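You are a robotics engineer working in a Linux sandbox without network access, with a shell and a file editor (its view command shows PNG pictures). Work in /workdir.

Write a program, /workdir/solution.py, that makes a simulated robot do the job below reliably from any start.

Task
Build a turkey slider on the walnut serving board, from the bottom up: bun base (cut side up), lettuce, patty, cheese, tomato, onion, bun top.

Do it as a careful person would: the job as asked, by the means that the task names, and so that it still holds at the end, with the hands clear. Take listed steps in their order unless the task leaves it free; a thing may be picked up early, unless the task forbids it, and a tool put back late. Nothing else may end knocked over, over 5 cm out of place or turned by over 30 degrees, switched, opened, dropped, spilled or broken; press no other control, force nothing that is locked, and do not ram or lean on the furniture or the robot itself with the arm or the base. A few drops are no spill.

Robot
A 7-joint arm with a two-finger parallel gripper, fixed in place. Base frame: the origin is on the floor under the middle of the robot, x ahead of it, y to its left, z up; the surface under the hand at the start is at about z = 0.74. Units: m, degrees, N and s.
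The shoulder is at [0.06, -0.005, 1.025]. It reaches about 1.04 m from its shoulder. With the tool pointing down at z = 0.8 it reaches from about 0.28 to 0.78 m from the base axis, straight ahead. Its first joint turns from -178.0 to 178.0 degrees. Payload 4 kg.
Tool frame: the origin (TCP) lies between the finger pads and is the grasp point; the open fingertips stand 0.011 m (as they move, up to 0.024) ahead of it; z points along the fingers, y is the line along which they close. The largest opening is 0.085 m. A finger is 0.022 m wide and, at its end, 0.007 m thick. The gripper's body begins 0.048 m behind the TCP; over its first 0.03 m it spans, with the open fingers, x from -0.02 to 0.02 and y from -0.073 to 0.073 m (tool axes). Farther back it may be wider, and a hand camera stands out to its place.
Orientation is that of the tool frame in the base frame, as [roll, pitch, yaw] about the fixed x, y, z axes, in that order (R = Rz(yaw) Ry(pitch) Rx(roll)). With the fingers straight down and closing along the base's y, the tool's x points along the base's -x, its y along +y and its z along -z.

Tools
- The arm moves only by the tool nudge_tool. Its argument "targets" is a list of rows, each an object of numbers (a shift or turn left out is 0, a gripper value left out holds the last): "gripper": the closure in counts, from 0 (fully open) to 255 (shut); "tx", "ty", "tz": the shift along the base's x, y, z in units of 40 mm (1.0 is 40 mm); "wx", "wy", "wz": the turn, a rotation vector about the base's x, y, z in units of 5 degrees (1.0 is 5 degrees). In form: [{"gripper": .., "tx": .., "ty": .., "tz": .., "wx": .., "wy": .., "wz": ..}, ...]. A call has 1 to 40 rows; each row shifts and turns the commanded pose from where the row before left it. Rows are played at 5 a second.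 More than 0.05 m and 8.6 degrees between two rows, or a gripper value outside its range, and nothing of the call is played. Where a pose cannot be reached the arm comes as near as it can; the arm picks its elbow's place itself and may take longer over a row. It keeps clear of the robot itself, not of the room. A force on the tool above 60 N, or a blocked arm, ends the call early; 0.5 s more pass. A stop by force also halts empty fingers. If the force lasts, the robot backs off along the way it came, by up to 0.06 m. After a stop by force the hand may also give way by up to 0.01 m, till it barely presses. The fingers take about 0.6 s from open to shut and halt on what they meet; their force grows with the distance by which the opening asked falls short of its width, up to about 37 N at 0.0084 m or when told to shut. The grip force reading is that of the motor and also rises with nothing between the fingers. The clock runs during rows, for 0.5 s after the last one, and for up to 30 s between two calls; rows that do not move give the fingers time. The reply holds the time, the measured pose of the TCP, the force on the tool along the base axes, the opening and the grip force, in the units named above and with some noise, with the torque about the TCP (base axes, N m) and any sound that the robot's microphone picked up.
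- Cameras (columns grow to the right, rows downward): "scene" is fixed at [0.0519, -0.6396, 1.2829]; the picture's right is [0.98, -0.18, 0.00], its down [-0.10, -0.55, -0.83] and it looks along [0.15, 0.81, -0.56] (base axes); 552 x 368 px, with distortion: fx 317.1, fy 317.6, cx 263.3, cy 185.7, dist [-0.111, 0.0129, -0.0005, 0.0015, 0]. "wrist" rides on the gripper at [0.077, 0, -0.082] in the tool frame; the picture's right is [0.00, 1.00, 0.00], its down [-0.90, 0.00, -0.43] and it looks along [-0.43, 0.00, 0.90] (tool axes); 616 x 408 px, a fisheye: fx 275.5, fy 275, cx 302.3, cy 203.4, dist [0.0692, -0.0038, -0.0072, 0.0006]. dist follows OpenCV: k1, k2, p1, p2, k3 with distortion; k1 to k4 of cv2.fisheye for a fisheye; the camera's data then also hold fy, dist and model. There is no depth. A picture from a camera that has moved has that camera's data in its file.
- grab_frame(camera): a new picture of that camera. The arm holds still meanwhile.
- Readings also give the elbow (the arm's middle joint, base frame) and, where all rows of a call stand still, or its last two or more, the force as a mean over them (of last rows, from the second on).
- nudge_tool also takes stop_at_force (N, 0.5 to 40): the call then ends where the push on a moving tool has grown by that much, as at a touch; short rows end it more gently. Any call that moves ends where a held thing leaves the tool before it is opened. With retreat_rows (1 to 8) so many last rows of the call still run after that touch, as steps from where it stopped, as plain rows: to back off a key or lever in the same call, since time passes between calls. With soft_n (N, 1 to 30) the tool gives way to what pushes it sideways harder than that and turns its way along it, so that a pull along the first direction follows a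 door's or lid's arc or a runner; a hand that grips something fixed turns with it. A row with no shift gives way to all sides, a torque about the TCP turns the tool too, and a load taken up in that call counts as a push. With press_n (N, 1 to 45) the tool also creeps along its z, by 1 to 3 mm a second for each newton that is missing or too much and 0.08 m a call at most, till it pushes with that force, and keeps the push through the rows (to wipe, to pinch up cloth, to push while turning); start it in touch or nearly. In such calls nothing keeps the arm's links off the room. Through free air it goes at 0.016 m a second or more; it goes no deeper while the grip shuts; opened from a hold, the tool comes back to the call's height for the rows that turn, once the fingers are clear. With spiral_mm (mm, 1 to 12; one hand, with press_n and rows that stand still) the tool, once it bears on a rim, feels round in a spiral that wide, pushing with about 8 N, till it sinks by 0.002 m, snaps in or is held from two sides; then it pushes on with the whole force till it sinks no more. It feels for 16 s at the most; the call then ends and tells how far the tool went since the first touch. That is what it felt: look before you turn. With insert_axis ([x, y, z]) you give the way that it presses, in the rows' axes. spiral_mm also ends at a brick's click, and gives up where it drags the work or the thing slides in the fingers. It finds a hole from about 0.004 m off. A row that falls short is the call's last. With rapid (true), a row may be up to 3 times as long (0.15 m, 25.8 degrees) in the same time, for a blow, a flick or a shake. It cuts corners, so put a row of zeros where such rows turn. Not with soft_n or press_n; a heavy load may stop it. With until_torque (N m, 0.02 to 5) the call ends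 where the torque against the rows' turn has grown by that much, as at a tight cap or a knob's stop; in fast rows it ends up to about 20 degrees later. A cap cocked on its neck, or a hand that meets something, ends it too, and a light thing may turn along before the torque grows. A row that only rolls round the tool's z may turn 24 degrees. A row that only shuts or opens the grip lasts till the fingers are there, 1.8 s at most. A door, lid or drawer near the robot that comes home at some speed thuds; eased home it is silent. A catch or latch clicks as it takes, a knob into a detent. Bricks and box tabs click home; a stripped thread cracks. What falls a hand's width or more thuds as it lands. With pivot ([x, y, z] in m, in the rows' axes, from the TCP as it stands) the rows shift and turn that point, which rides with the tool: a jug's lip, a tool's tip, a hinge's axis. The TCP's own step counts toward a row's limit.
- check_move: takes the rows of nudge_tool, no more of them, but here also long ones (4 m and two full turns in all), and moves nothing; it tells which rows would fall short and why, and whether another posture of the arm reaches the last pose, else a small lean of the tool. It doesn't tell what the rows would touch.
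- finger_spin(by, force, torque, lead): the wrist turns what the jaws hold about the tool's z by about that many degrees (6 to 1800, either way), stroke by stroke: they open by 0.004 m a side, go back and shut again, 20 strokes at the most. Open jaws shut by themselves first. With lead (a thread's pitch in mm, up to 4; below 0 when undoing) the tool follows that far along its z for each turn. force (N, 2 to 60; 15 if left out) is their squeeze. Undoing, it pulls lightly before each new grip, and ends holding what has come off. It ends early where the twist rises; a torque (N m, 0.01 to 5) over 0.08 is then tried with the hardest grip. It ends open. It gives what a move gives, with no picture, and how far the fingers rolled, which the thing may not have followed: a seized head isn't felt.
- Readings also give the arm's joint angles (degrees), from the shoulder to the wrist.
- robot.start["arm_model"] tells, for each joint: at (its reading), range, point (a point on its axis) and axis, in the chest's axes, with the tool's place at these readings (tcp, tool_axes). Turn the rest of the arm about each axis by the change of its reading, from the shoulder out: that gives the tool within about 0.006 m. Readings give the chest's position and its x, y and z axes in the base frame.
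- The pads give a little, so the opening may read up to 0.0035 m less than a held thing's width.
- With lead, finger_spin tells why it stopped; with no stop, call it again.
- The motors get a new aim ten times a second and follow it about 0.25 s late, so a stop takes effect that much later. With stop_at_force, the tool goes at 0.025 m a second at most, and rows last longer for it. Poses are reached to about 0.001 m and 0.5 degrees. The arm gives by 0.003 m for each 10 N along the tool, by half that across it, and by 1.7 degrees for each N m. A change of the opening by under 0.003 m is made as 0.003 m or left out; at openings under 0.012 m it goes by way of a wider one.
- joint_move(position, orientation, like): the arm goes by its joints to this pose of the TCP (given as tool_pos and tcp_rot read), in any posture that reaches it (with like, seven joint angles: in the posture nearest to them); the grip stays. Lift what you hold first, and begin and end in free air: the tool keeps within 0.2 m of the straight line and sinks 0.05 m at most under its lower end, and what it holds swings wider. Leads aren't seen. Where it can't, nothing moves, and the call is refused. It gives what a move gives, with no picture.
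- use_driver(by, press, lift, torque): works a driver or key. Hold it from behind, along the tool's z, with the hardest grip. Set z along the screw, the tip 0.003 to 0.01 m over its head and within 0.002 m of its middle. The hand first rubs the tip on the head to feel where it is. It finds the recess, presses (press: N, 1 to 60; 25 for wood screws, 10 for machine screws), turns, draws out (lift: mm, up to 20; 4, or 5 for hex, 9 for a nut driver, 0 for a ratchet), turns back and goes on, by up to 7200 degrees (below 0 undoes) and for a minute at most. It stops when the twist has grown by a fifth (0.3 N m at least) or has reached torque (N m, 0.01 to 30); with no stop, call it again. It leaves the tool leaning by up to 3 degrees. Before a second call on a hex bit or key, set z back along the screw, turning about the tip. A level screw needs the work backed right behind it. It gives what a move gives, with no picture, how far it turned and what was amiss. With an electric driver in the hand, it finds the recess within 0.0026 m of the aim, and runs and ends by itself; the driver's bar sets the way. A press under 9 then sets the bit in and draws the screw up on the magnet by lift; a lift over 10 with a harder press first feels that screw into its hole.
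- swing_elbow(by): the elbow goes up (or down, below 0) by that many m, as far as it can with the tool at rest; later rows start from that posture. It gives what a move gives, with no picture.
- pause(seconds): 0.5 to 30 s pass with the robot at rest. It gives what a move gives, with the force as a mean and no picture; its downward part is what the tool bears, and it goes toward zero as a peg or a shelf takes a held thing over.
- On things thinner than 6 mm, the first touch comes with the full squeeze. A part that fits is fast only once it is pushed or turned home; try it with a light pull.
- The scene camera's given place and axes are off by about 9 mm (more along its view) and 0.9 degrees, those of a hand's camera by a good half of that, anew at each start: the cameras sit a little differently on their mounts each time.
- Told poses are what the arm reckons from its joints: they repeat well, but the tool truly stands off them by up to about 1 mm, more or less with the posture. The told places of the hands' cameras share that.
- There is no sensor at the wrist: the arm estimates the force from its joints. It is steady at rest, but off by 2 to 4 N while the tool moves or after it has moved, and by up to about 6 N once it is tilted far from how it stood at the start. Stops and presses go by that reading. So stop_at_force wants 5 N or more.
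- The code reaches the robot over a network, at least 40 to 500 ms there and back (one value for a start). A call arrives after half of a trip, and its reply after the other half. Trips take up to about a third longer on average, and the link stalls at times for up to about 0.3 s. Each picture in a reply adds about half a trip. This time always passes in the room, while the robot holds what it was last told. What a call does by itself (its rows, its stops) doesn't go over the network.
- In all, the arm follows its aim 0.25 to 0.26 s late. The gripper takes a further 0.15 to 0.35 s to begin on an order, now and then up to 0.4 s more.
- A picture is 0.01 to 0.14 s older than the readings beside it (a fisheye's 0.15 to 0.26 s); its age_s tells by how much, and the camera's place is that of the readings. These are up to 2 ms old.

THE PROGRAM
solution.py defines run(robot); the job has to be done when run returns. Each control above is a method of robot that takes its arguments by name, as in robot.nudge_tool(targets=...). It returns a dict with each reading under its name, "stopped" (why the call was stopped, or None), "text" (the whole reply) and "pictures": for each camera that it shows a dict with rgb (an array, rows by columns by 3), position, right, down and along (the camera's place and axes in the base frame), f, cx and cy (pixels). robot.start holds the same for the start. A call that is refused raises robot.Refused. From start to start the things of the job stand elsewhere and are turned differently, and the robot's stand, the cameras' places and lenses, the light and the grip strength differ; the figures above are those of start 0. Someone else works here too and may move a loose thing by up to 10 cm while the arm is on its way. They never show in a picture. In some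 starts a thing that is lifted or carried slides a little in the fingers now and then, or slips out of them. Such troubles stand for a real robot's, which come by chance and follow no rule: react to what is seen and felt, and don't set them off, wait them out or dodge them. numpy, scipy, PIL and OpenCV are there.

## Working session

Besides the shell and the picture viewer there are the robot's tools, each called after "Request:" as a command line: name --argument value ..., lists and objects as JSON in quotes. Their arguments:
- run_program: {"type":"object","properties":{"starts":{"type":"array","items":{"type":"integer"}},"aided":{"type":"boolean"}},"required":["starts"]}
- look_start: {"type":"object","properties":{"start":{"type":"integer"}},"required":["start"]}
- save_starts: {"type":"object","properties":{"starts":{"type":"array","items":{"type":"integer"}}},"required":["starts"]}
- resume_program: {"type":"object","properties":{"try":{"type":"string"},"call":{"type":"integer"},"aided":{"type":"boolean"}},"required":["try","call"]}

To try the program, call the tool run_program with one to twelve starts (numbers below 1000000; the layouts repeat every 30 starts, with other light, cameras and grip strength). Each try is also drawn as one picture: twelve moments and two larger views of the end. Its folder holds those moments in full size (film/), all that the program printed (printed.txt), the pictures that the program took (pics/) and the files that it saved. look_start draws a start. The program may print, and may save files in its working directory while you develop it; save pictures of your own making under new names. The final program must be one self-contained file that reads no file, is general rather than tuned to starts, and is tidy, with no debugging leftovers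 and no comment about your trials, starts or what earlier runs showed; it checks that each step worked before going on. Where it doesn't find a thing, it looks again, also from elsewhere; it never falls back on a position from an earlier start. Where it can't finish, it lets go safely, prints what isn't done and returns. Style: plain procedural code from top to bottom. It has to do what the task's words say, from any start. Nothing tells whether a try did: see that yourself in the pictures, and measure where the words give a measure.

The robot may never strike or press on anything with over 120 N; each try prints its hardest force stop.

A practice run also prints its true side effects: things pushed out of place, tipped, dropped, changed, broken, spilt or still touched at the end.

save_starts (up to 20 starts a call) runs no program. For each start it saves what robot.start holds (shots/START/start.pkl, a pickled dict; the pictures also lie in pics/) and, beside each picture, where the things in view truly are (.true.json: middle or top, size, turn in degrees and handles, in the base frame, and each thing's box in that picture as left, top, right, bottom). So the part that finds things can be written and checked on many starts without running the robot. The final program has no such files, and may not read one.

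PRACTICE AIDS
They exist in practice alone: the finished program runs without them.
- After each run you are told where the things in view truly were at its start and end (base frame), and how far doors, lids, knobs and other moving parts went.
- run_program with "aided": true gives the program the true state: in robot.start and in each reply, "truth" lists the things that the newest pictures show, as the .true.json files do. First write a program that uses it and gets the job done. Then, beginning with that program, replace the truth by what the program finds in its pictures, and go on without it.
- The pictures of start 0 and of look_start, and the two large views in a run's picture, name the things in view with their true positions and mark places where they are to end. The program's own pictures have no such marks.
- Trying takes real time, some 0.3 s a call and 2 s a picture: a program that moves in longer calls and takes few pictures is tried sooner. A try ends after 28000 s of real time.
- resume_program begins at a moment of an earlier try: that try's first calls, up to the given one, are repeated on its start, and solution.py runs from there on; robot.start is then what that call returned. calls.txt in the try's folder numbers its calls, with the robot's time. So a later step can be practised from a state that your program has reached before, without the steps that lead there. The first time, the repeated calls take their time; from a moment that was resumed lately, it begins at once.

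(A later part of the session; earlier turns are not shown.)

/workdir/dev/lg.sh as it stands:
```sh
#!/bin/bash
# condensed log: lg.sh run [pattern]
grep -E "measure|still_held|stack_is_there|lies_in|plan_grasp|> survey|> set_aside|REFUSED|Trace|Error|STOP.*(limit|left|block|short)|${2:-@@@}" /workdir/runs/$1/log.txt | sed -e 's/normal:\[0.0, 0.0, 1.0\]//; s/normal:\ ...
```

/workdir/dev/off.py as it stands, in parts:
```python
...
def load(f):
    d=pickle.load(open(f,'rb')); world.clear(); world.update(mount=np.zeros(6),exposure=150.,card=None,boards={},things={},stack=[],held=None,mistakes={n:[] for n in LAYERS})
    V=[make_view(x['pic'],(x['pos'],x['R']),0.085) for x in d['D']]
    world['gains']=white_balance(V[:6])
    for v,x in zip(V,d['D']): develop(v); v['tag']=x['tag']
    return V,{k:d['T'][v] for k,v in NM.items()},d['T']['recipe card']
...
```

```bash
cd /workdir; grep -nE "PIC|> (pick|examine|deliver) ?(cheese)?|measure cheese|plan_grasp cheese|still_held.*cheese" runs/016_start6/log.txt | awk '/examine cheese/{f=1} /examine tomato/{f=0} f' | sed -e 's/normal:\[0.0, 0.0, -*1.0\]//; s/, /,/g' | cut -d: -f2- | cut -c1-190 | grep -v "^> " | head -70; grep -E "find_board walnut" runs/016_start3/log.txt
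```

```text
  #94 PIC
  #96 PIC
  = measure cheese -> True {centre:[0.4842,-0.3088,0.75]  yaw:2.862 share:0.9722} TRUE [0.484,-0.308,0.75] top 0.75 1.0
  = plan_grasp cheese -> (2.862 0) 
  #102 PIC
  = measure cheese -> True {centre:[0.4842,-0.3081,0.75]  yaw:90 share:0.9467} TRUE [0.484,-0.308,0.75] top 0.75 1.0
  #107 PIC
  = still_held -> True {name:cheese pitch:0  centre:[0.0,0.0,0.0241]} TRUE [0.484,-0.308,0.785] top 0.8 0.35 TRUEOFF [-0.0004,-0.0001,0.0048]
  #109 PIC
  = still_held -> True {name:cheese pitch:0  centre:[0.0,0.0,0.0241]} TRUE [0.46,-0.021,0.828] top 0.842 0.36 TRUEOFF [-0.0007,-0.0003,0.0044]
  #116 PIC
  #118 PIC
  = measure cheese -> True {centre:[0.5209,-0.0078,0.7905]  yaw:74.93 share:0.5281} TRUE [0.523,0.0,0.785] top 0.794 0.76
  = plan_grasp cheese -> (74.93 0) 
  #124 PIC
  = measure cheese -> True {centre:[0.5199,-0.0082,0.7905]  yaw:71.57 share:0.5244} TRUE [0.523,0.0,0.784] top 0.794 0.77
  #129 PIC
  = still_held -> True {name:cheese pitch:0  centre:[0.0,0.0,0.0242]} TRUE [0.524,0.002,0.82] top 0.842 0.62 TRUEOFF [0.0102,0.0016,0.0097]
  #131 PIC
  = still_held -> True {name:cheese pitch:0  centre:[0.0,0.0,0.0242]} TRUE [0.47,-0.023,0.822] top 0.844 0.62 TRUEOFF [0.01,0.0008,0.01]
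  #138 PIC
  #140 PIC
  = measure cheese -> True {centre:[0.537,-0.0244,0.7905]  yaw:74.74 share:0.4558} TRUE [0.544,-0.025,0.782] top 0.803 0.6
  = plan_grasp cheese -> (-25.26 0) 
  #146 PIC
  = measure cheese -> True {centre:[0.5381,-0.024,0.7905]  yaw:71.22 share:0.4764} TRUE [0.544,-0.025,0.782] top 0.803 0.6
  #151 PIC
  = still_held -> True {name:cheese pitch:0  centre:[0.0,0.0,0.0244]} TRUE [0.541,-0.028,0.821] top 0.844 0.55 TRUEOFF [0.0044,0.0025,0.0098]
  #153 PIC
  = still_held -> True {name:cheese pitch:0  centre:[0.0,0.0,0.0244]} TRUE [0.465,-0.024,0.822] top 0.845 0.56 TRUEOFF [0.0048,0.0028,0.0096]
  #160 PIC
  #162 PIC
  = measure cheese -> True {centre:[0.5381,-0.025,0.7905]  yaw:83 share:0.4255} TRUE [0.545,-0.024,0.78] top 0.802 0.55
  = plan_grasp cheese -> (-77 0) 
  #168 PIC
  = measure cheese -> True {centre:[0.5389,-0.0261,0.7905]  yaw:82.41 share:0.413} TRUE [0.545,-0.024,0.78] top 0.802 0.55
  #173 PIC
  = still_held -> True {name:cheese pitch:0  centre:[0.0,0.0,0.0245]} TRUE [0.548,-0.016,0.818] top 0.838 0.5 TRUEOFF [-0.0079,-0.0115,0.0124]
  #175 PIC
  = still_held -> True {name:cheese pitch:0  centre:[0.0,0.0,0.0245]} TRUE [0.449,-0.017,0.815] top 0.841 0.32 TRUEOFF [-0.0117,-0.0036,0.0164]
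  #182 PIC
  #184 PIC
  = measure cheese -> True {centre:[0.5037,-0.0195,0.8028]  yaw:87.06 share:0.6822} TRUE [0.505,-0.018,0.798] top 0.818 0.7
  = plan_grasp cheese -> (7.064 0) 
  #190 PIC
  = measure cheese -> True {centre:[0.5052,-0.0211,0.8028]  yaw:67.83 share:0.4996} TRUE [0.505,-0.018,0.798] top 0.818 0.7
  #195 PIC
  = still_held -> True {name:cheese pitch:0  centre:[0.0,0.0,0.0246]} TRUE [0.505,-0.026,0.835] top 0.859 0.57 TRUEOFF [-0.001,0.0045,0.0078]
  #197 PIC
  = still_held -> True {name:cheese pitch:0  centre:[0.0,0.0,0.0246]} TRUE [0.459,-0.025,0.823] top 0.848 0.52 TRUEOFF [-0.0009,0.0041,0.0084]
  #204 PIC
  #206 PIC
  = measure cheese -> True {centre:[0.5152,-0.0289,0.7905]  yaw:40.01 share:0.755} TRUE [0.518,-0.029,0.795] top 0.814 0.73
  = find_board walnut board -> {centre:[0.4165, 0.0419, 0.756] yaw:20.63} 
  = find_board walnut board -> {centre:[0.4191, 0.0429, 0.756] yaw:21.88} 
  = find_board walnut board -> {centre:[0.4311, 0.0454, 0.756] yaw:18.48} 
  = find_board walnut board -> {centre:[0.4193, 0.0423, 0.756] yaw:22.22} 
  = find_board walnut board -> {centre:[0.4276, 0.0442, 0.756] yaw:18.87} 
```

```bash
cd /workdir; timeout 100 python3 dev/pics.py 016_start0 42 44 016_start3 35 016_start2 42 --c 4 --s 0.55; cp dev/s.png dev/s2.png; ls runs/016_start6 runs/016_start6/film
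```

```text
runs/016_start6:
calls.pkl
calls.txt
film
film.png
log.txt
pics
printed.txt
solution.py

runs/016_start6/film:
00_0s.png
01_44s.png
02_78s.png
03_108s.png
04_139s.png
05_175s.png
06_218s.png
07_278s.png
08_352s.png
09_451s.png
10_561s.png
11_677s.png
```

View /workdir/dev/s2.png

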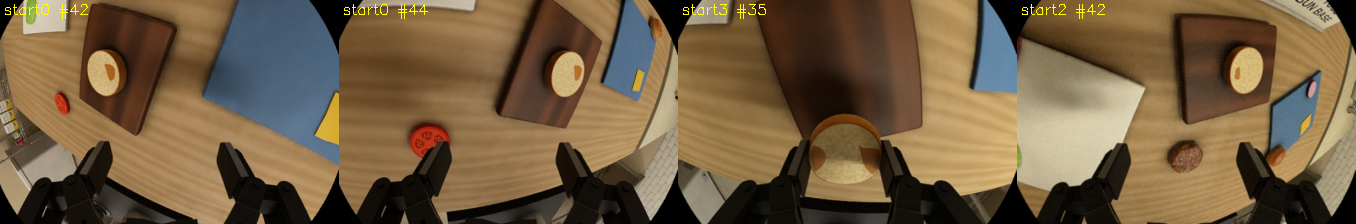

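```bash
cd /workdir; timeout 100 python3 dev/pics.py 016_start6 107 109 116 118 124 129 138 146 160 182 204 206 --crop 128 30 488 330 --c 4 --s 0.9
```

```text
(no output)
```

View /workdir/dev/s.png

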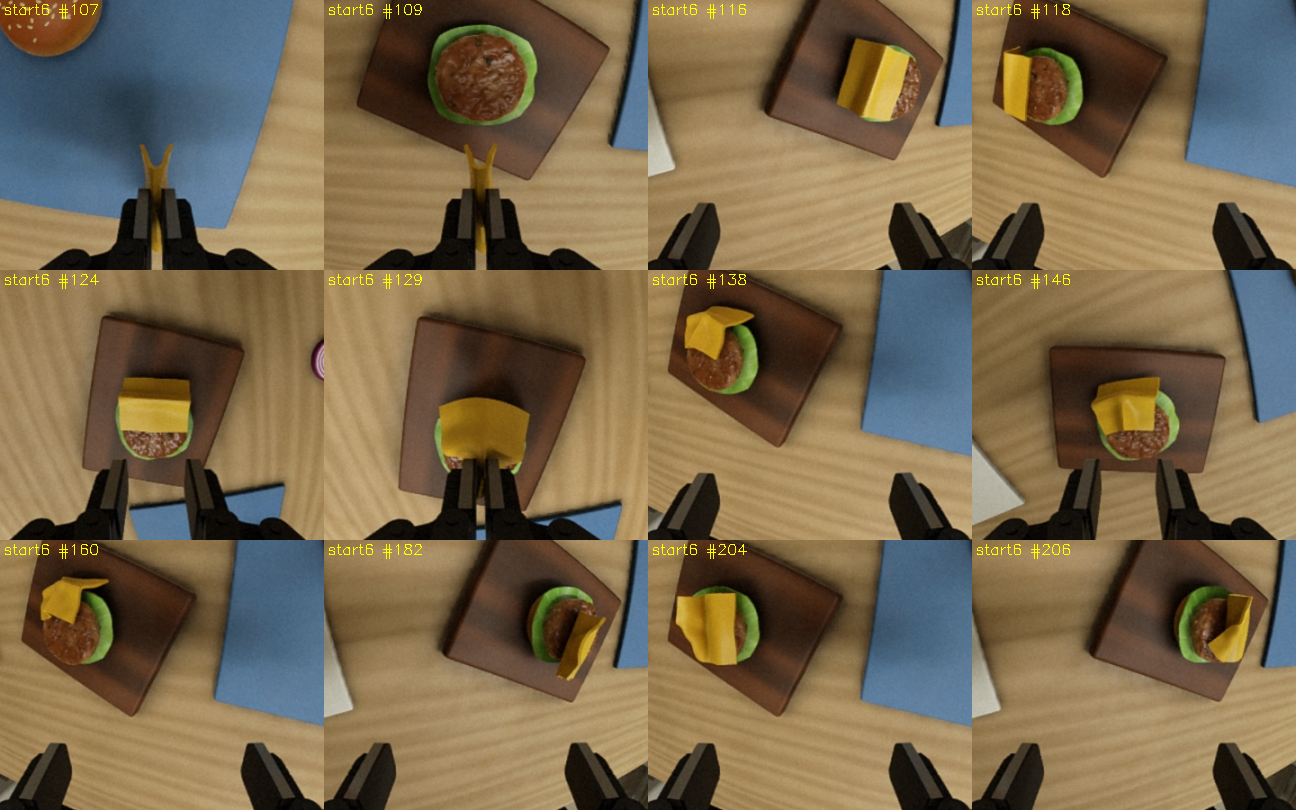

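```bash
cd /workdir; cat dev/sheetstat.py; timeout 100 python3 dev/sheetstat.py 016; grep TUNE runs/016_start6/log.txt | cut -c1-300; sed -n '/#102 PIC/,/#115/p' runs/016_start6/log.txt | grep nudge | cut -c1-150
```

```text
import sys,re,glob,pickle,numpy as np
rows=[]
for d in sorted(sum([glob.glob('/workdir/runs/%s_start*'%a) for a in sys.argv[1:]],[])):
    L=open(d+'/log.txt').read().split('\n'); TU=eval(L[0][5:]) if L[0].startswith('TUNE {') else {}
    base=None; cur=None; last=''
    for l in L:
        if ' nudge ' in l: last=l
        m=re.search(r'measure bun base.*TRUE (\[.*?\])',l)
        if m: base=np.array(eval(m.group(1)))
        m=re.search(r'still_held -> (\w+) \{name:(lettuce|cheese) pitch:(\S+).*TRUE (\[.*?\]) top (\S+) (\S+) TRUEOFF (\[.*\])',l)
        if m:
            w,f=re.search(r' w (\S+) (\S+)',last).groups(); t=TU.get(m.group(2),{})
            cur='%-7s h%2.0f o%2.0f mid%d %-6s p%-2s w%.1f F%4.1f held %s off %s'%(m.group(2),t.get('h',0)*1000,t.get('open',0)*1000,len(t.get('mid',[]))>0,d.split('/')[-1].replace('_start','/')[1:],m.group(3),float(w)*1000,float(f),m.group(6),(np.array(eval(m.group(7)))*1000).round().astype(int))
            if m.group(1)=='False': rows.append(cur+' LOST'); cur=None
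        m=re.search(r'measure (lettuce|cheese) .*share:(\S+)\} TRUE (\[.*?\]) top (\S+) (\S+)',l) or re.search(r'measure (lettuce|cheese) .*()TRUE (\[.*?\]) top (\S+) (\S+)',l)
        if m and cur:
            c=np.array(eval(m.group(3))); rows.append(cur+' -> d%4.1f ridge %2.0f open %s share %s'%(np.hypot(*(c-base)[:2])*1000,(float(m.group(4))-(0.773 if m.group(1)=='lettuce' else 0.789))*1000,m.group(5),m.group(2)[:4])); cur=None
print('\n'.join(sorted(rows)))
cheese  h 2 o13 mid1 16/3   p0  w4.4 F 4.3 held 0.4 off [0 0 2] -> d 1.0 ridge 12 open 0.89 share 0.87
cheese  h 2 o13 mid1 16/7   p0  w4.5 F 3.8 held 0.42 off [-1  0  2] -> d 1.4 ridge 12 open 0.92 share 0.86
cheese  h 9 o30 mid0 16/1   p0  w3.6 F 3.0 held 0.58 off [-1  0  8] -> d 2.0 ridge 10 open 0.99 share 0.97
cheese  h 9 o30 mid0 16/16  p0  w4.6 F 3.6 held 0.42 off [-1  0  3] -> d 0.0 ridge 12 open 0.92 share 0.91
cheese  h 9 o30 mid1 16/0   p0  w4.4 F 4.1 held 0.39 off [-2  0  3] -> d 2.8 ridge 13 open 0.94 share 0.89
cheese  h 9 o30 mid1 16/10  p0  w3.6 F 4.0 held 0.58 off [-1  0  8] -> d 2.0 ridge 11 open 1.0 share 0.96
cheese  h 9 o30 mid1 16/12  p0  w4.4 F 6.9 held 0.35 off [-1 -1  5] -> d 4.1 ridge 15 open 0.92 share 0.89
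cheese  h 9 o30 mid1 16/4   p0  w4.5 F 5.0 held 0.39 off [0 0 3] -> d 0.0 ridge 12 open 0.94 share 0.84
cheese  h16 o30 mid0 16/8   p0  w4.8 F 3.1 held 0.4 off [-1  0  2] -> d 1.4 ridge 12 open 0.88 share 0.88
cheese  h16 o30 mid1 16/2   p0  w3.9 F 3.6 held 0.55 off [0 1 6] -> d 3.0 ridge 11 open 0.96 share 0.92
cheese  h16 o30 mid1 16/6   p0  w1.9 F 4.9 held 0.32 off [-12  -4  16] -> d13.0 ridge 29 open 0.7 share 0.68
cheese  h16 o30 mid1 16/6   p0  w4.2 F 2.6 held 0.52 off [-1  4  8] -> d 6.1 ridge 25 open 0.73 share 0.75
cheese  h16 o30 mid1 16/6   p0  w4.2 F 4.7 held 0.56 off [ 5  3 10] -> d28.0 ridge 13 open 0.55 share 0.42
cheese  h16 o30 mid1 16/6   p0  w4.2 F10.4 held 0.62 off [10  1 10] -> d27.1 ridge 14 open 0.6 share 0.45
cheese  h16 o30 mid1 16/6   p0  w4.9 F 3.9 held 0.36 off [-1  0  4] -> d23.8 ridge  5 open 0.76 share 0.52
lettuce h 2 o13 mid0 16/6   p0  w2.7 F 4.8 held 0.58 off [ 0 -1  7] -> d 1.4 ridge 10 open 0.98 share 1.16
lettuce h 2 o13 mid1 16/0   p0  w2.8 F 6.3 held 0.61 off [ 0 -1  7] -> d 0.0 ridge 10 open 0.98 share 1.15
lettuce h 2 o13 mid1 16/2   p0  w2.7 F 7.3 held 0.46 off [0 0 1] -> d 0.0 ridge 15 open 0.84 share 1.03
lettuce h 9 o30 mid0 16/8   p0  w3.3 F 2.9 held 0.46 off [0 0 0] -> d 1.4 ridge 15 open 0.84 share 1.06
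lettuce h 9 o30 mid1 16/16  p18 w2.7 F 7.3 held 0.49 off [0 2 2] -> d 3.2 ridge 16 open 0.9 share 1.12
lettuce h 9 o30 mid1 16/4   p0  w3.2 F 5.4 held 0.51 off [ 3  0 -1] -> d 5.8 ridge 16 open 0.85 share 1.01
lettuce h 9 o30 mid1 16/4   p15 w3.2 F 7.7 held 0.51 off [1 0 4] -> d13.0 ridge 18 open 0.85 share 1.12
lettuce h16 o30 mid0 16/10  p0  w2.7 F17.6 held 0.48 off [0 0 2] -> d 3.0 ridge 15 open 0.84 share 1.06
lettuce h16 o30 mid0 16/12  p0  w3.0 F 4.6 held 0.52 off [-1  0  1] -> d 2.2 ridge 16 open 0.92 share 1.16
lettuce h16 o30 mid0 16/7   p3  w2.9 F 9.3 held 0.47 off [0 0 2] -> d 0.0 ridge 14 open 0.85 share 1.04
lettuce h16 o30 mid1 16/1   p0  w2.9 F 4.6 held 0.66 off [1 1 6] -> d 1.0 ridge 12 open 0.97 share 1.16
lettuce h16 o30 mid1 16/3   p0  w2.9 F 4.8 held 0.57 off [-1 -2  2] -> d 5.0 ridge 13 open 0.91 share 1.11
TUNE {'lettuce': {'h': 0.002, 'open': 0.013, 'mid': []}, 'cheese': {'h': 0.016, 'open': 0.03, 'mid': [{'gripper': 216}, {'gripper': 216}, {'tz': 0.05}]}}
  #103 nudge t239 [0.4839, -0.3073, 0.788] [-179.9, 0.1, 3.0] F [-0.5, -0.6, 0.5] w 0.0296 0.1 e1.32 
  #104 nudge t240 [0.4848, -0.3089, 0.7781] [-179.9, 0.0, 3.0] F [-0.6, -0.6, 0.6] w 0.0296 0.1 e1.31 
  #105 nudge t245 [0.4842, -0.3085, 0.7977] [-180.0, 0.2, 2.6] F [0.2, -0.6, -0.6] w 0.0049 4.4 e1.32 
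  #106 nudge t247 [0.4843, -0.308, 0.8139] [179.8, -0.2, 2.9] F [-1.1, -1.8, 0.2] w 0.0049 4.0 e1.33 
  #108 nudge t253 [0.4607, -0.0214, 0.8565] [-179.8, 0.1, -1.9] F [0.8, -1.6, 0.0] w 0.0049 3.9 e1.40 
    #110 nudge t255 [0.5166, -0.0234, 0.8654] [179.8, -0.2, -2.5] F [-0.8, -0.8, 2.0] w 0.0049 3.6 e1.38 
    #111 nudge t257 [0.5169, -0.0239, 0.8426] [-179.8, 0.1, -2.4] F [-0.4, -0.4, 1.5] w 0.0049 4.3 e1.37 
    #112 nudge t260 [0.517, -0.0234, 0.8304] [179.8, -0.2, -2.4] F [0.5, -1.1, 2.3] w 0.0046 3.9 e1.37 
    #113 nudge t262 [0.517, -0.0234, 0.8304] [179.8, -0.2, -2.4] F [0.5, -1.2, 1.8] w 0.0296 0.0 e1.37 
    #114 nudge t264 [0.5168, -0.0236, 0.8908] [-179.8, 0.0, -2.4] F [-0.8, -1.5, 0.1] w 0.0296 0.0 e1.39 
  #115 nudge t267 [0.4764, 0.0915, 0.8633] [157.8, 0.4, -2.5] F [0.5, -1.1, 0.7] w 0.0847 0.0 e1.37 
```

```bash
cd /workdir; cat > dev/t11.py <<'E'
import sys,re,glob,numpy as np,collections
D=collections.defaultdict(list)
for d in sorted(sum([glob.glob('/workdir/runs/%s_start*'%a) for a in sys.argv[1:]],[])):
    prev=None
    for l in open(d+'/log.txt'):
        m=re.search(r'still_held -> True \{name:(bun base|patty|tomato|onion|bun top).*seen:(\[.*?\]) q:(\S+).*TRUEOFF (\[.*\])',l)
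        if m: D[m.group(1)].append([*eval(m.group(2)),*eval(m.group(4)),float(m.group(3))/1000])
np.set_printoptions(precision=1,suppress=True,linewidth=200)
for k,v in D.items():
    v=np.array(v)*1000; print(k,len(v),'\n seen-true mean',(v[:,:2]-v[:,3:5]).mean(0),'sd',(v[:,:2]-v[:,3:5]).std(0),'max',(v[:,:2]-v[:,3:5]).max(0),'min',(v[:,:2]-v[:,3:5]).min(0),'\n true min',v[:,3:6].min(0),'max',v[:,3:6].max(0),'q min',v[:,6].min())
E
timeout 60 python3 dev/t11.py 015 016
```

```text
bun base 46 
 seen-true mean [3.9 0.4] sd [1.6 2. ] max [7.4 6.3] min [-1.7 -5.9] 
 true min [-3.4 -1.2  2. ] max [1.2 0.7 5.5] q min 0.3143
patty 39 
 seen-true mean [2.2 5.4] sd [28.8 33.5] max [159.3 212.1] min [-59.9  -1.7] 
 true min [-159.4 -212.8    0. ] max [60.7  1.3 42.6] q min 0.7632
tomato 45 
 seen-true mean [3.4 0.1] sd [4.6 0.6] max [33.6  1.8] min [ 0.6 -0.8] 
 true min [-10.2  -1.    1. ] max [ 1.9  1.4 43.1] q min 0.2143
onion 19 
 seen-true mean [4.2 0.2] sd [3.  0.6] max [16.   1.2] min [ 1.3 -1.1] 
 true min [-1.4 -6.   1.1] max [ 1.8  0.5 23.1] q min 0.38
bun top 14 
 seen-true mean [2.1 0.2] sd [1.2 0.8] max [4.  1.5] min [ 0.2 -1.5] 
 true min [-2.3 -0.7  1.9] max [1.  0.5 4.1] q min 0.6842
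```

```bash
cd /workdir; cat > dev/t12.py <<'E'
import sys,re,glob,numpy as np
for d in sorted(sum([glob.glob('/workdir/runs/%s_start*'%a) for a in sys.argv[1:]],[])):
    n=None
    for l in open(d+'/log.txt'):
        p=re.search(r'#(\d+) PIC',l)
        if p: n=p.group(1)
        m=re.search(r'still_held -> True \{name:(bun base|patty|tomato|onion|bun top).*seen:(\[.*?\]) q:(\S+) cover:(\S+)\}.*TRUEOFF (\[.*\])',l)
        if m:
            t=np.array(eval(m.group(5)))*1000
            if np.abs(t[:2]).max()>3 or t[2]>5.5: print(d[-12:],n,m.group(1),'seen',(np.array(eval(m.group(2)))*1000).round(),'q',m.group(3),'cover',m.group(4),'true',t.round())
E
timeout 60 python3 dev/t12.py 015 016
```

```text
/015_start16 136 patty seen [-0. -1. -0.] q 0.85 cover 0.9049 true [-159. -213.    0.]
/015_start16 138 patty seen [ 1. -0.  0.] q 1 cover 0.8773 true [61.  1. 43.]
/015_start16 139 patty seen [ 1. -0.  0.] q 0.975 cover 0.8764 true [61.  1. 43.]
s/016_start1 169 onion seen [16. -7.  0.] q 0.38 cover 0.406 true [-0. -6. 23.]
s/016_start4 171 tomato seen [23.  3.  1.] q 0.2143 cover 0.202 true [-10.   1.  43.]
s/016_start8 35 bun base seen [ 2. -0.  1.] q 0.475 cover 0.2777 true [-3.  0.  5.]
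```

```bash
cd /workdir; sed -n '/#160/,/#184/p' runs/016_start4/log.txt | sed -e 's/normal:\[0.0, 0.0, -*1.0\]//; s/, /,/g' | cut -c1-210; timeout 100 python3 dev/pics.py 016_start4 166 171 173 016_start1 163 169 016_start8 33 35 015_start16 136 --crop 128 30 488 330 --c 4 --s 0.9
```

```text
  #160 PIC
  #161 nudge t311 [0.4962,0.5162,0.8273] [157.7,0.0,40.3] F [2.1,-2.8,-0.6] w 0.0851 0.0 e1.17 
  #162 PIC
  = spot tomato -> ([0.604,0.46,0.7535] 0.9485) 
  = fit_disc tomato -> ([0.6032,0.4595,0.7536] [-0.0029,-0.0121,0.9999] 1) 
  = measure tomato -> True {centre:[0.6032,0.4595,0.7535] } TRUE [0.604,0.459,0.754] top 0.758 
< examine tomato -> (view view) 
= lies_in_place tomato -> False 
> pick tomato
  = plan_grasp tomato -> (40.54 3) 
  #163 nudge t314 [0.601,0.4557,0.8469] [-180.0,-2.9,40.8] F [-0.1,-2.5,-1.9] w 0.0672 0.2 e1.20 
  #164 PIC
  = spot tomato -> ([0.6032,0.4595,0.7535] 0.888) 
  = is_there tomato -> True 
  = spot tomato -> ([0.6032,0.4595,0.7535] 0.9234) 
  = fit_disc tomato -> ([0.6031,0.4594,0.7537] [-0.0037,-0.0096,0.9999] 0.9667) 
  = measure tomato -> True {centre:[0.6031,0.4594,0.7535] } TRUE [0.604,0.459,0.754] top 0.758 
  #165 nudge t318 [0.6021,0.4593,0.7845] [180.0,-3.1,40.4] F [1.2,-2.7,0.7] w 0.0672 0.2 e1.18 
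  #166 nudge t320 [0.6027,0.4599,0.7726] [-179.9,-3.1,40.4] F [-0.5,-1.2,1.6] w 0.0672 0.0 e1.17 
  #167 nudge t322 [0.6031,0.46,0.7749] [-179.9,-3.4,40.4] F [1.2,-2.1,2.7] w 0.0474 3.6 e1.18 
  #168 nudge t324 [0.6031,0.4586,0.8103] [-179.7,-2.6,40.9] F [0.9,-0.9,-0.8] w 0.0464 1.4 e1.18 
  #169 PIC
  = fit_disc tomato -> ([0.6052,0.4614,0.7911] [0.046,0.0233,0.9987] 0.9231) 
  = still_held -> True {name:tomato pitch:3 normal:[0.0523,0.0,-0.9986] centre:[-0.0007,0.0,0.019] seen:[0.0032,-0.0006,0.0004] q:0.9231 cover:0.8265} TRUE [0.603,0.459,0.786] top 0.792  TRUEOFF [-0.0002,-0.000
< pick tomato -> True 
> deliver
  #170 nudge t325 [0.6033,0.459,0.8165] [-179.7,-2.7,40.9] F [0.7,-1.5,-2.1] w 0.0486 0.0 e1.19 STOP stopped in row 1: the held thing left the tool; the commanded pose is now the measured one
  #171 PIC
  = fit_disc tomato -> ([0.6231,0.4723,0.7974] [0.0108,-0.0028,0.9999] 0.2143) 
  = still_held -> True {name:tomato pitch:3 normal:[0.0523,0.0,-0.9986] centre:[-0.0007,0.0,0.019] seen:[0.0234,0.003,0.0012] q:0.2143 cover:0.202} TRUE [0.598,0.453,0.754] top 0.758  TRUEOFF [-0.0102,0.0014,0.
  > set_down
    #172 nudge t330 [0.5141,0.2316,0.8577] [180.0,-3.2,27.7] F [0.2,-2.6,-0.4] w 0.0486 0.1 e1.36 
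    #173 nudge t331 [0.5144,0.2313,0.8331] [179.7,-2.8,27.3] F [0.7,-1.4,0.9] w 0.0486 0.1 e1.35 
    #174 nudge t333 [0.5134,0.2321,0.8215] [-179.6,-2.8,27.8] F [0.0,-1.0,-1.4] w 0.0486 0.0 e1.35 
    #175 nudge t335 [0.5134,0.2318,0.8226] [-179.6,-2.8,27.8] F [0.8,-2.3,-1.5] w 0.0621 0.1 e1.35 
    #176 nudge t337 [0.5142,0.232,0.8819] [-180.0,-3.2,27.2] F [0.9,-2.8,-2.0] w 0.0621 0.1 e1.37 
  < set_down -> True 
< deliver -> True 
> examine tomato
  #177 nudge t340 [0.4223,0.3111,0.8757] [157.9,-0.1,27.7] F [-0.3,-2.7,-0.6] w 0.0848 0.0 e1.35 
  #178 PIC
  #179 nudge t343 [0.5273,0.1101,0.8754] [-158.1,-0.2,27.6] F [-0.6,-0.5,0.0] w 0.0848 0.1 e1.35 
  #180 PIC
  = spot tomato -> ([0.4841,0.2016,0.8025] 0) 
  = measure tomato -> False {centre:[0.5141,0.2316,0.8025] } TRUE [0.598,0.453,0.754] top 0.758 
< examine tomato -> None 
> survey
  #181 nudge t345 [0.5272,0.1105,0.9499] [-157.8,0.1,27.7] F [0.0,-1.6,-2.7] w 0.0848 0.0 e1.37 
  #182 nudge t347 [0.5273,0.1105,0.9497] [-157.8,0.2,27.7] F [0.1,-1.8,-2.5] w 0.0195 0.1 e1.37 
  #183 joint t351 [0.3849,0.4301,1.0] [-179.8,-22.0,41.5] F [-0.8,-1.4,-0.9] w 0.0195 0.1 e1.42 
  #184 PICTraceback (most recent call last):
  File "/workdir/dev/pics.py", line 12, in <module>
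    else: sel.append((tag,int(a[i]),F[int(a[i])])); i+=1
                                    ~^^^^^^^^^^^
KeyError: 166
```

View /workdir/dev/s.png

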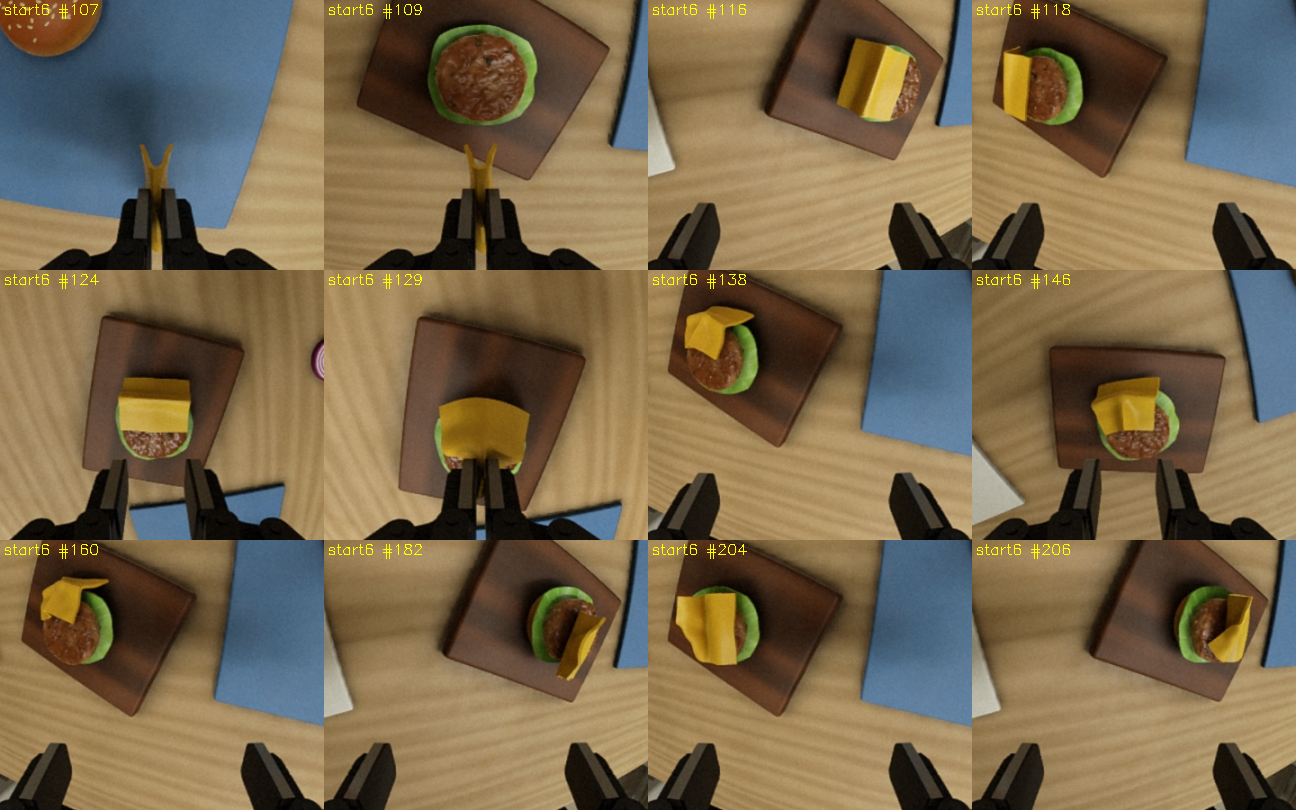

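```bash
cd /workdir; cat > dev/t13.py <<'E'
import sys,re,glob,numpy as np,collections
D=collections.defaultdict(list)
for d in sorted(sum([glob.glob('/workdir/runs/%s_start*'%a) for a in sys.argv[1:]],[])):
    n=None;last=''
    for l in open(d+'/log.txt'):
        if ' nudge ' in l: last=l
        m=re.search(r'still_held -> (\w+) \{name:(bun base|patty|tomato|onion|bun top).*seen:(\[.*?\]) q:(\S+) cover:(\S+)\}.*TRUEOFF (\[.*\])',l)
        if m:
            t=np.array(eval(m.group(6)))*1000; w,f=re.search(r' w (\S+) (\S+)',last).groups()
            D[m.group(2),np.linalg.norm(t)<10].append((float(w)*1000,float(f),float(m.group(4)),float(m.group(5))))
np.set_printoptions(precision=2,suppress=True,linewidth=200)
for k,v in sorted(D.items()):
    v=np.array(v); print(k,len(v))
    if k[1]: print(np.percentile(v,[0,10,50,90,100],axis=0).T)
    else: print(v)
E
timeout 60 python3 dev/t13.py 015 016; grep -h "left the tool" runs/01[456]*/log.txt | cut -c1-160;  grep -c "left the tool" runs/01*/log.txt | grep -v :0
```

```text
('bun base', np.True_) 46
[[50.3  50.5  52.4  52.5  52.8 ]
 [ 0.    0.1   0.4   0.65  1.  ]
 [ 0.31  0.39  0.49  0.81  0.84]
 [ 0.28  0.74  0.85  0.93  0.97]]
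('bun top', np.True_) 14
[[50.7  50.73 51.1  53.04 53.1 ]
 [ 0.1   0.13  0.4   0.94  1.  ]
 [ 0.68  0.8   0.89  0.95  0.97]
 [ 0.35  0.36  0.51  0.58  0.63]]
('onion', np.False_) 2
[[44.6   0.1   0.38  0.41]
 [44.6   0.2   0.    0.  ]]
('onion', np.True_) 18
[[42.3  42.72 43.9  44.43 44.5 ]
 [ 0.3   0.37  1.45  1.93  2.  ]
 [ 0.94  0.97  1.    1.    1.  ]
 [ 0.57  0.85  0.99  1.    1.  ]]
('patty', np.False_) 3
[[52.4   0.6   0.85  0.9 ]
 [52.4   0.6   1.    0.88]
 [52.4   0.6   0.97  0.88]]
('patty', np.True_) 36
[[50.8  51.5  52.5  53.   53.3 ]
 [ 0.3   1.    1.8   3.9   4.5 ]
 [ 0.76  0.82  0.91  0.98  1.  ]
 [ 0.39  0.43  0.58  0.79  0.86]]
('tomato', np.False_) 1
[[48.6   0.    0.21  0.2 ]]
('tomato', np.True_) 44
[[46.4  48.3  48.5  48.8  49.  ]
 [ 1.    1.3   1.6   2.17  2.5 ]
 [ 0.85  0.95  1.    1.    1.  ]
 [ 0.77  0.93  0.98  1.    1.  ]]
  #643 nudge t1280 [0.4295, 0.03, 0.8009] [-179.8, -0.1, -3.7] F [0.0, 1.9, 1.6] w 0.0 7.6 e1.38 STOP stopped in row 9: the held thing left the tool; the comman
  #104 nudge t222 [0.5052, -0.2311, 0.7967] [179.8, 0.0, 0.5] F [-0.1, 1.8, -0.8] w 0.0085 2.1 e1.32 STOP stopped in row 9: the held thing left the tool; the co
  #168 nudge t346 [0.5364, 0.0834, 0.8467] [-179.9, -0.1, 20.7] F [1.7, -0.9, -2.9] w 0.0446 0.1 e1.36 STOP stopped in row 4: the held thing left the tool; the 
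  #170 nudge t325 [0.6033, 0.459, 0.8165] [-179.7, -2.7, 40.9] F [0.7, -1.5, -2.1] w 0.0486 0.0 e1.19 STOP stopped in row 1: the held thing left the tool; the c
runs/011_start10/log.txt:1
runs/011_start12/log.txt:1
runs/011_start25/log.txt:1
runs/012_start10/log.txt:1
runs/014_start10/log.txt:1
runs/015_start0/log.txt:1
runs/016_start1/log.txt:1
runs/016_start4/log.txt:1
```

```bash
cd /workdir; dev/lg.sh 015_start10 "find_board walnut" | head -24 | cut -c1-150; cat > dev/t14.py <<'E'
import sys,glob,pickle,numpy as np
for d in sorted(glob.glob('/workdir/runs/01[1-9]_start*')):
    try: P=pickle.load(open(d+'/calls.pkl','rb'))
    except Exception: continue
    S={t['name']:t for t in P['start'].get('truth',[])}
    print(d[-12:],[(k[:12],round(float(np.linalg.norm(np.array(t['centre'])-S[k]['centre'])),3)) for k,t in P['T'].items() if k in S and 'board' in k and 'centre' in t and np.linalg.norm(np.array(t['centre'])-S[k]['centre'])>0.004],end=';')
E
timeout 100 python3 dev/t14.py
```

```text
> survey
find_board walnut board {[0.5074,0.0649,0.756] yaw:140.4} 
find_board walnut board {[0.5044,0.0631,0.756] yaw:141.2} 
> survey
find_board walnut board {[0.5047,0.0625,0.756] yaw:140.9} 
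measure bun base True {[0.387,0.2227,0.7485] } TRUE [0.387,0.222,0.749] top 0.757 
lies_in_place bun base False 
plan_grasp bun base (34.86 0) 
measure bun base True {[0.3869,0.2228,0.7485] } TRUE [0.387,0.222,0.749] top 0.757 
still_held True {name:bun base pitch:0  [0.0,0.0,0.0137] seen:[0.0024,0.0015,0.0002] q:0.5806 cover:0.8139} TRUE [0.386,0.222,0.786] top 0.795  TRUEOF
still_held True {name:bun base pitch:0  [0.0,0.0,0.0137] seen:[0.0038,-0.0001,0.0] q:0.3939 cover:0.7671} TRUE [0.448,0.054,0.796] top 0.806  TRUEOFF 
find_board walnut board {[0.4695,0.1085,0.756] yaw:141.9} 
stack_is_there False 
> set_aside
still_held True {name:bun base pitch:0  [0.0,0.0,0.0137] seen:[0.0037,-0.0003,0.0] q:0.4062 cover:0.769} TRUE [0.448,0.054,0.796] top 0.806  TRUEOFF [
> survey
find_board walnut board {[0.4686,0.1098,0.756] yaw:141.2} 
> survey
find_board walnut board {[0.4691,0.1094,0.756] yaw:140.9} 
> survey
find_board walnut board {[0.4696,0.1091,0.756] yaw:141.1} 
measure bun base True {[0.4197,0.3401,0.7485] } TRUE [0.42,0.339,0.749] top 0.757 
lies_in_place bun base False 
plan_grasp bun base (63.81 0) 
s/014_start0 [('prep board', 0.49)];/014_start10 [('walnut servi', 0.013)];s/014_start4 [('prep board', 0.532)];s/015_start0 [];/015_start10 [('walnut servi', 0.058), ('prep board', 0.521)];/015_start12 [];/015_start16 [];/015_start25 [('prep board', 0.536)];s/015_start4 [];s/016_start0 [];s/016_start1 [('prep board', 0.54)];/016_start10 [('prep board', 0.521)];/016_start12 [('prep board', 0.492)];/016_start16 [('prep board', 0.52)];s/016_start2 [];s/016_start3 [('prep board', 0.474)];s/016_start4 [];s/016_start5 [('prep board', 0.49)];s/016_start6 [];s/016_start7 [('prep board', 0.54)];s/016_start8 [];
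```

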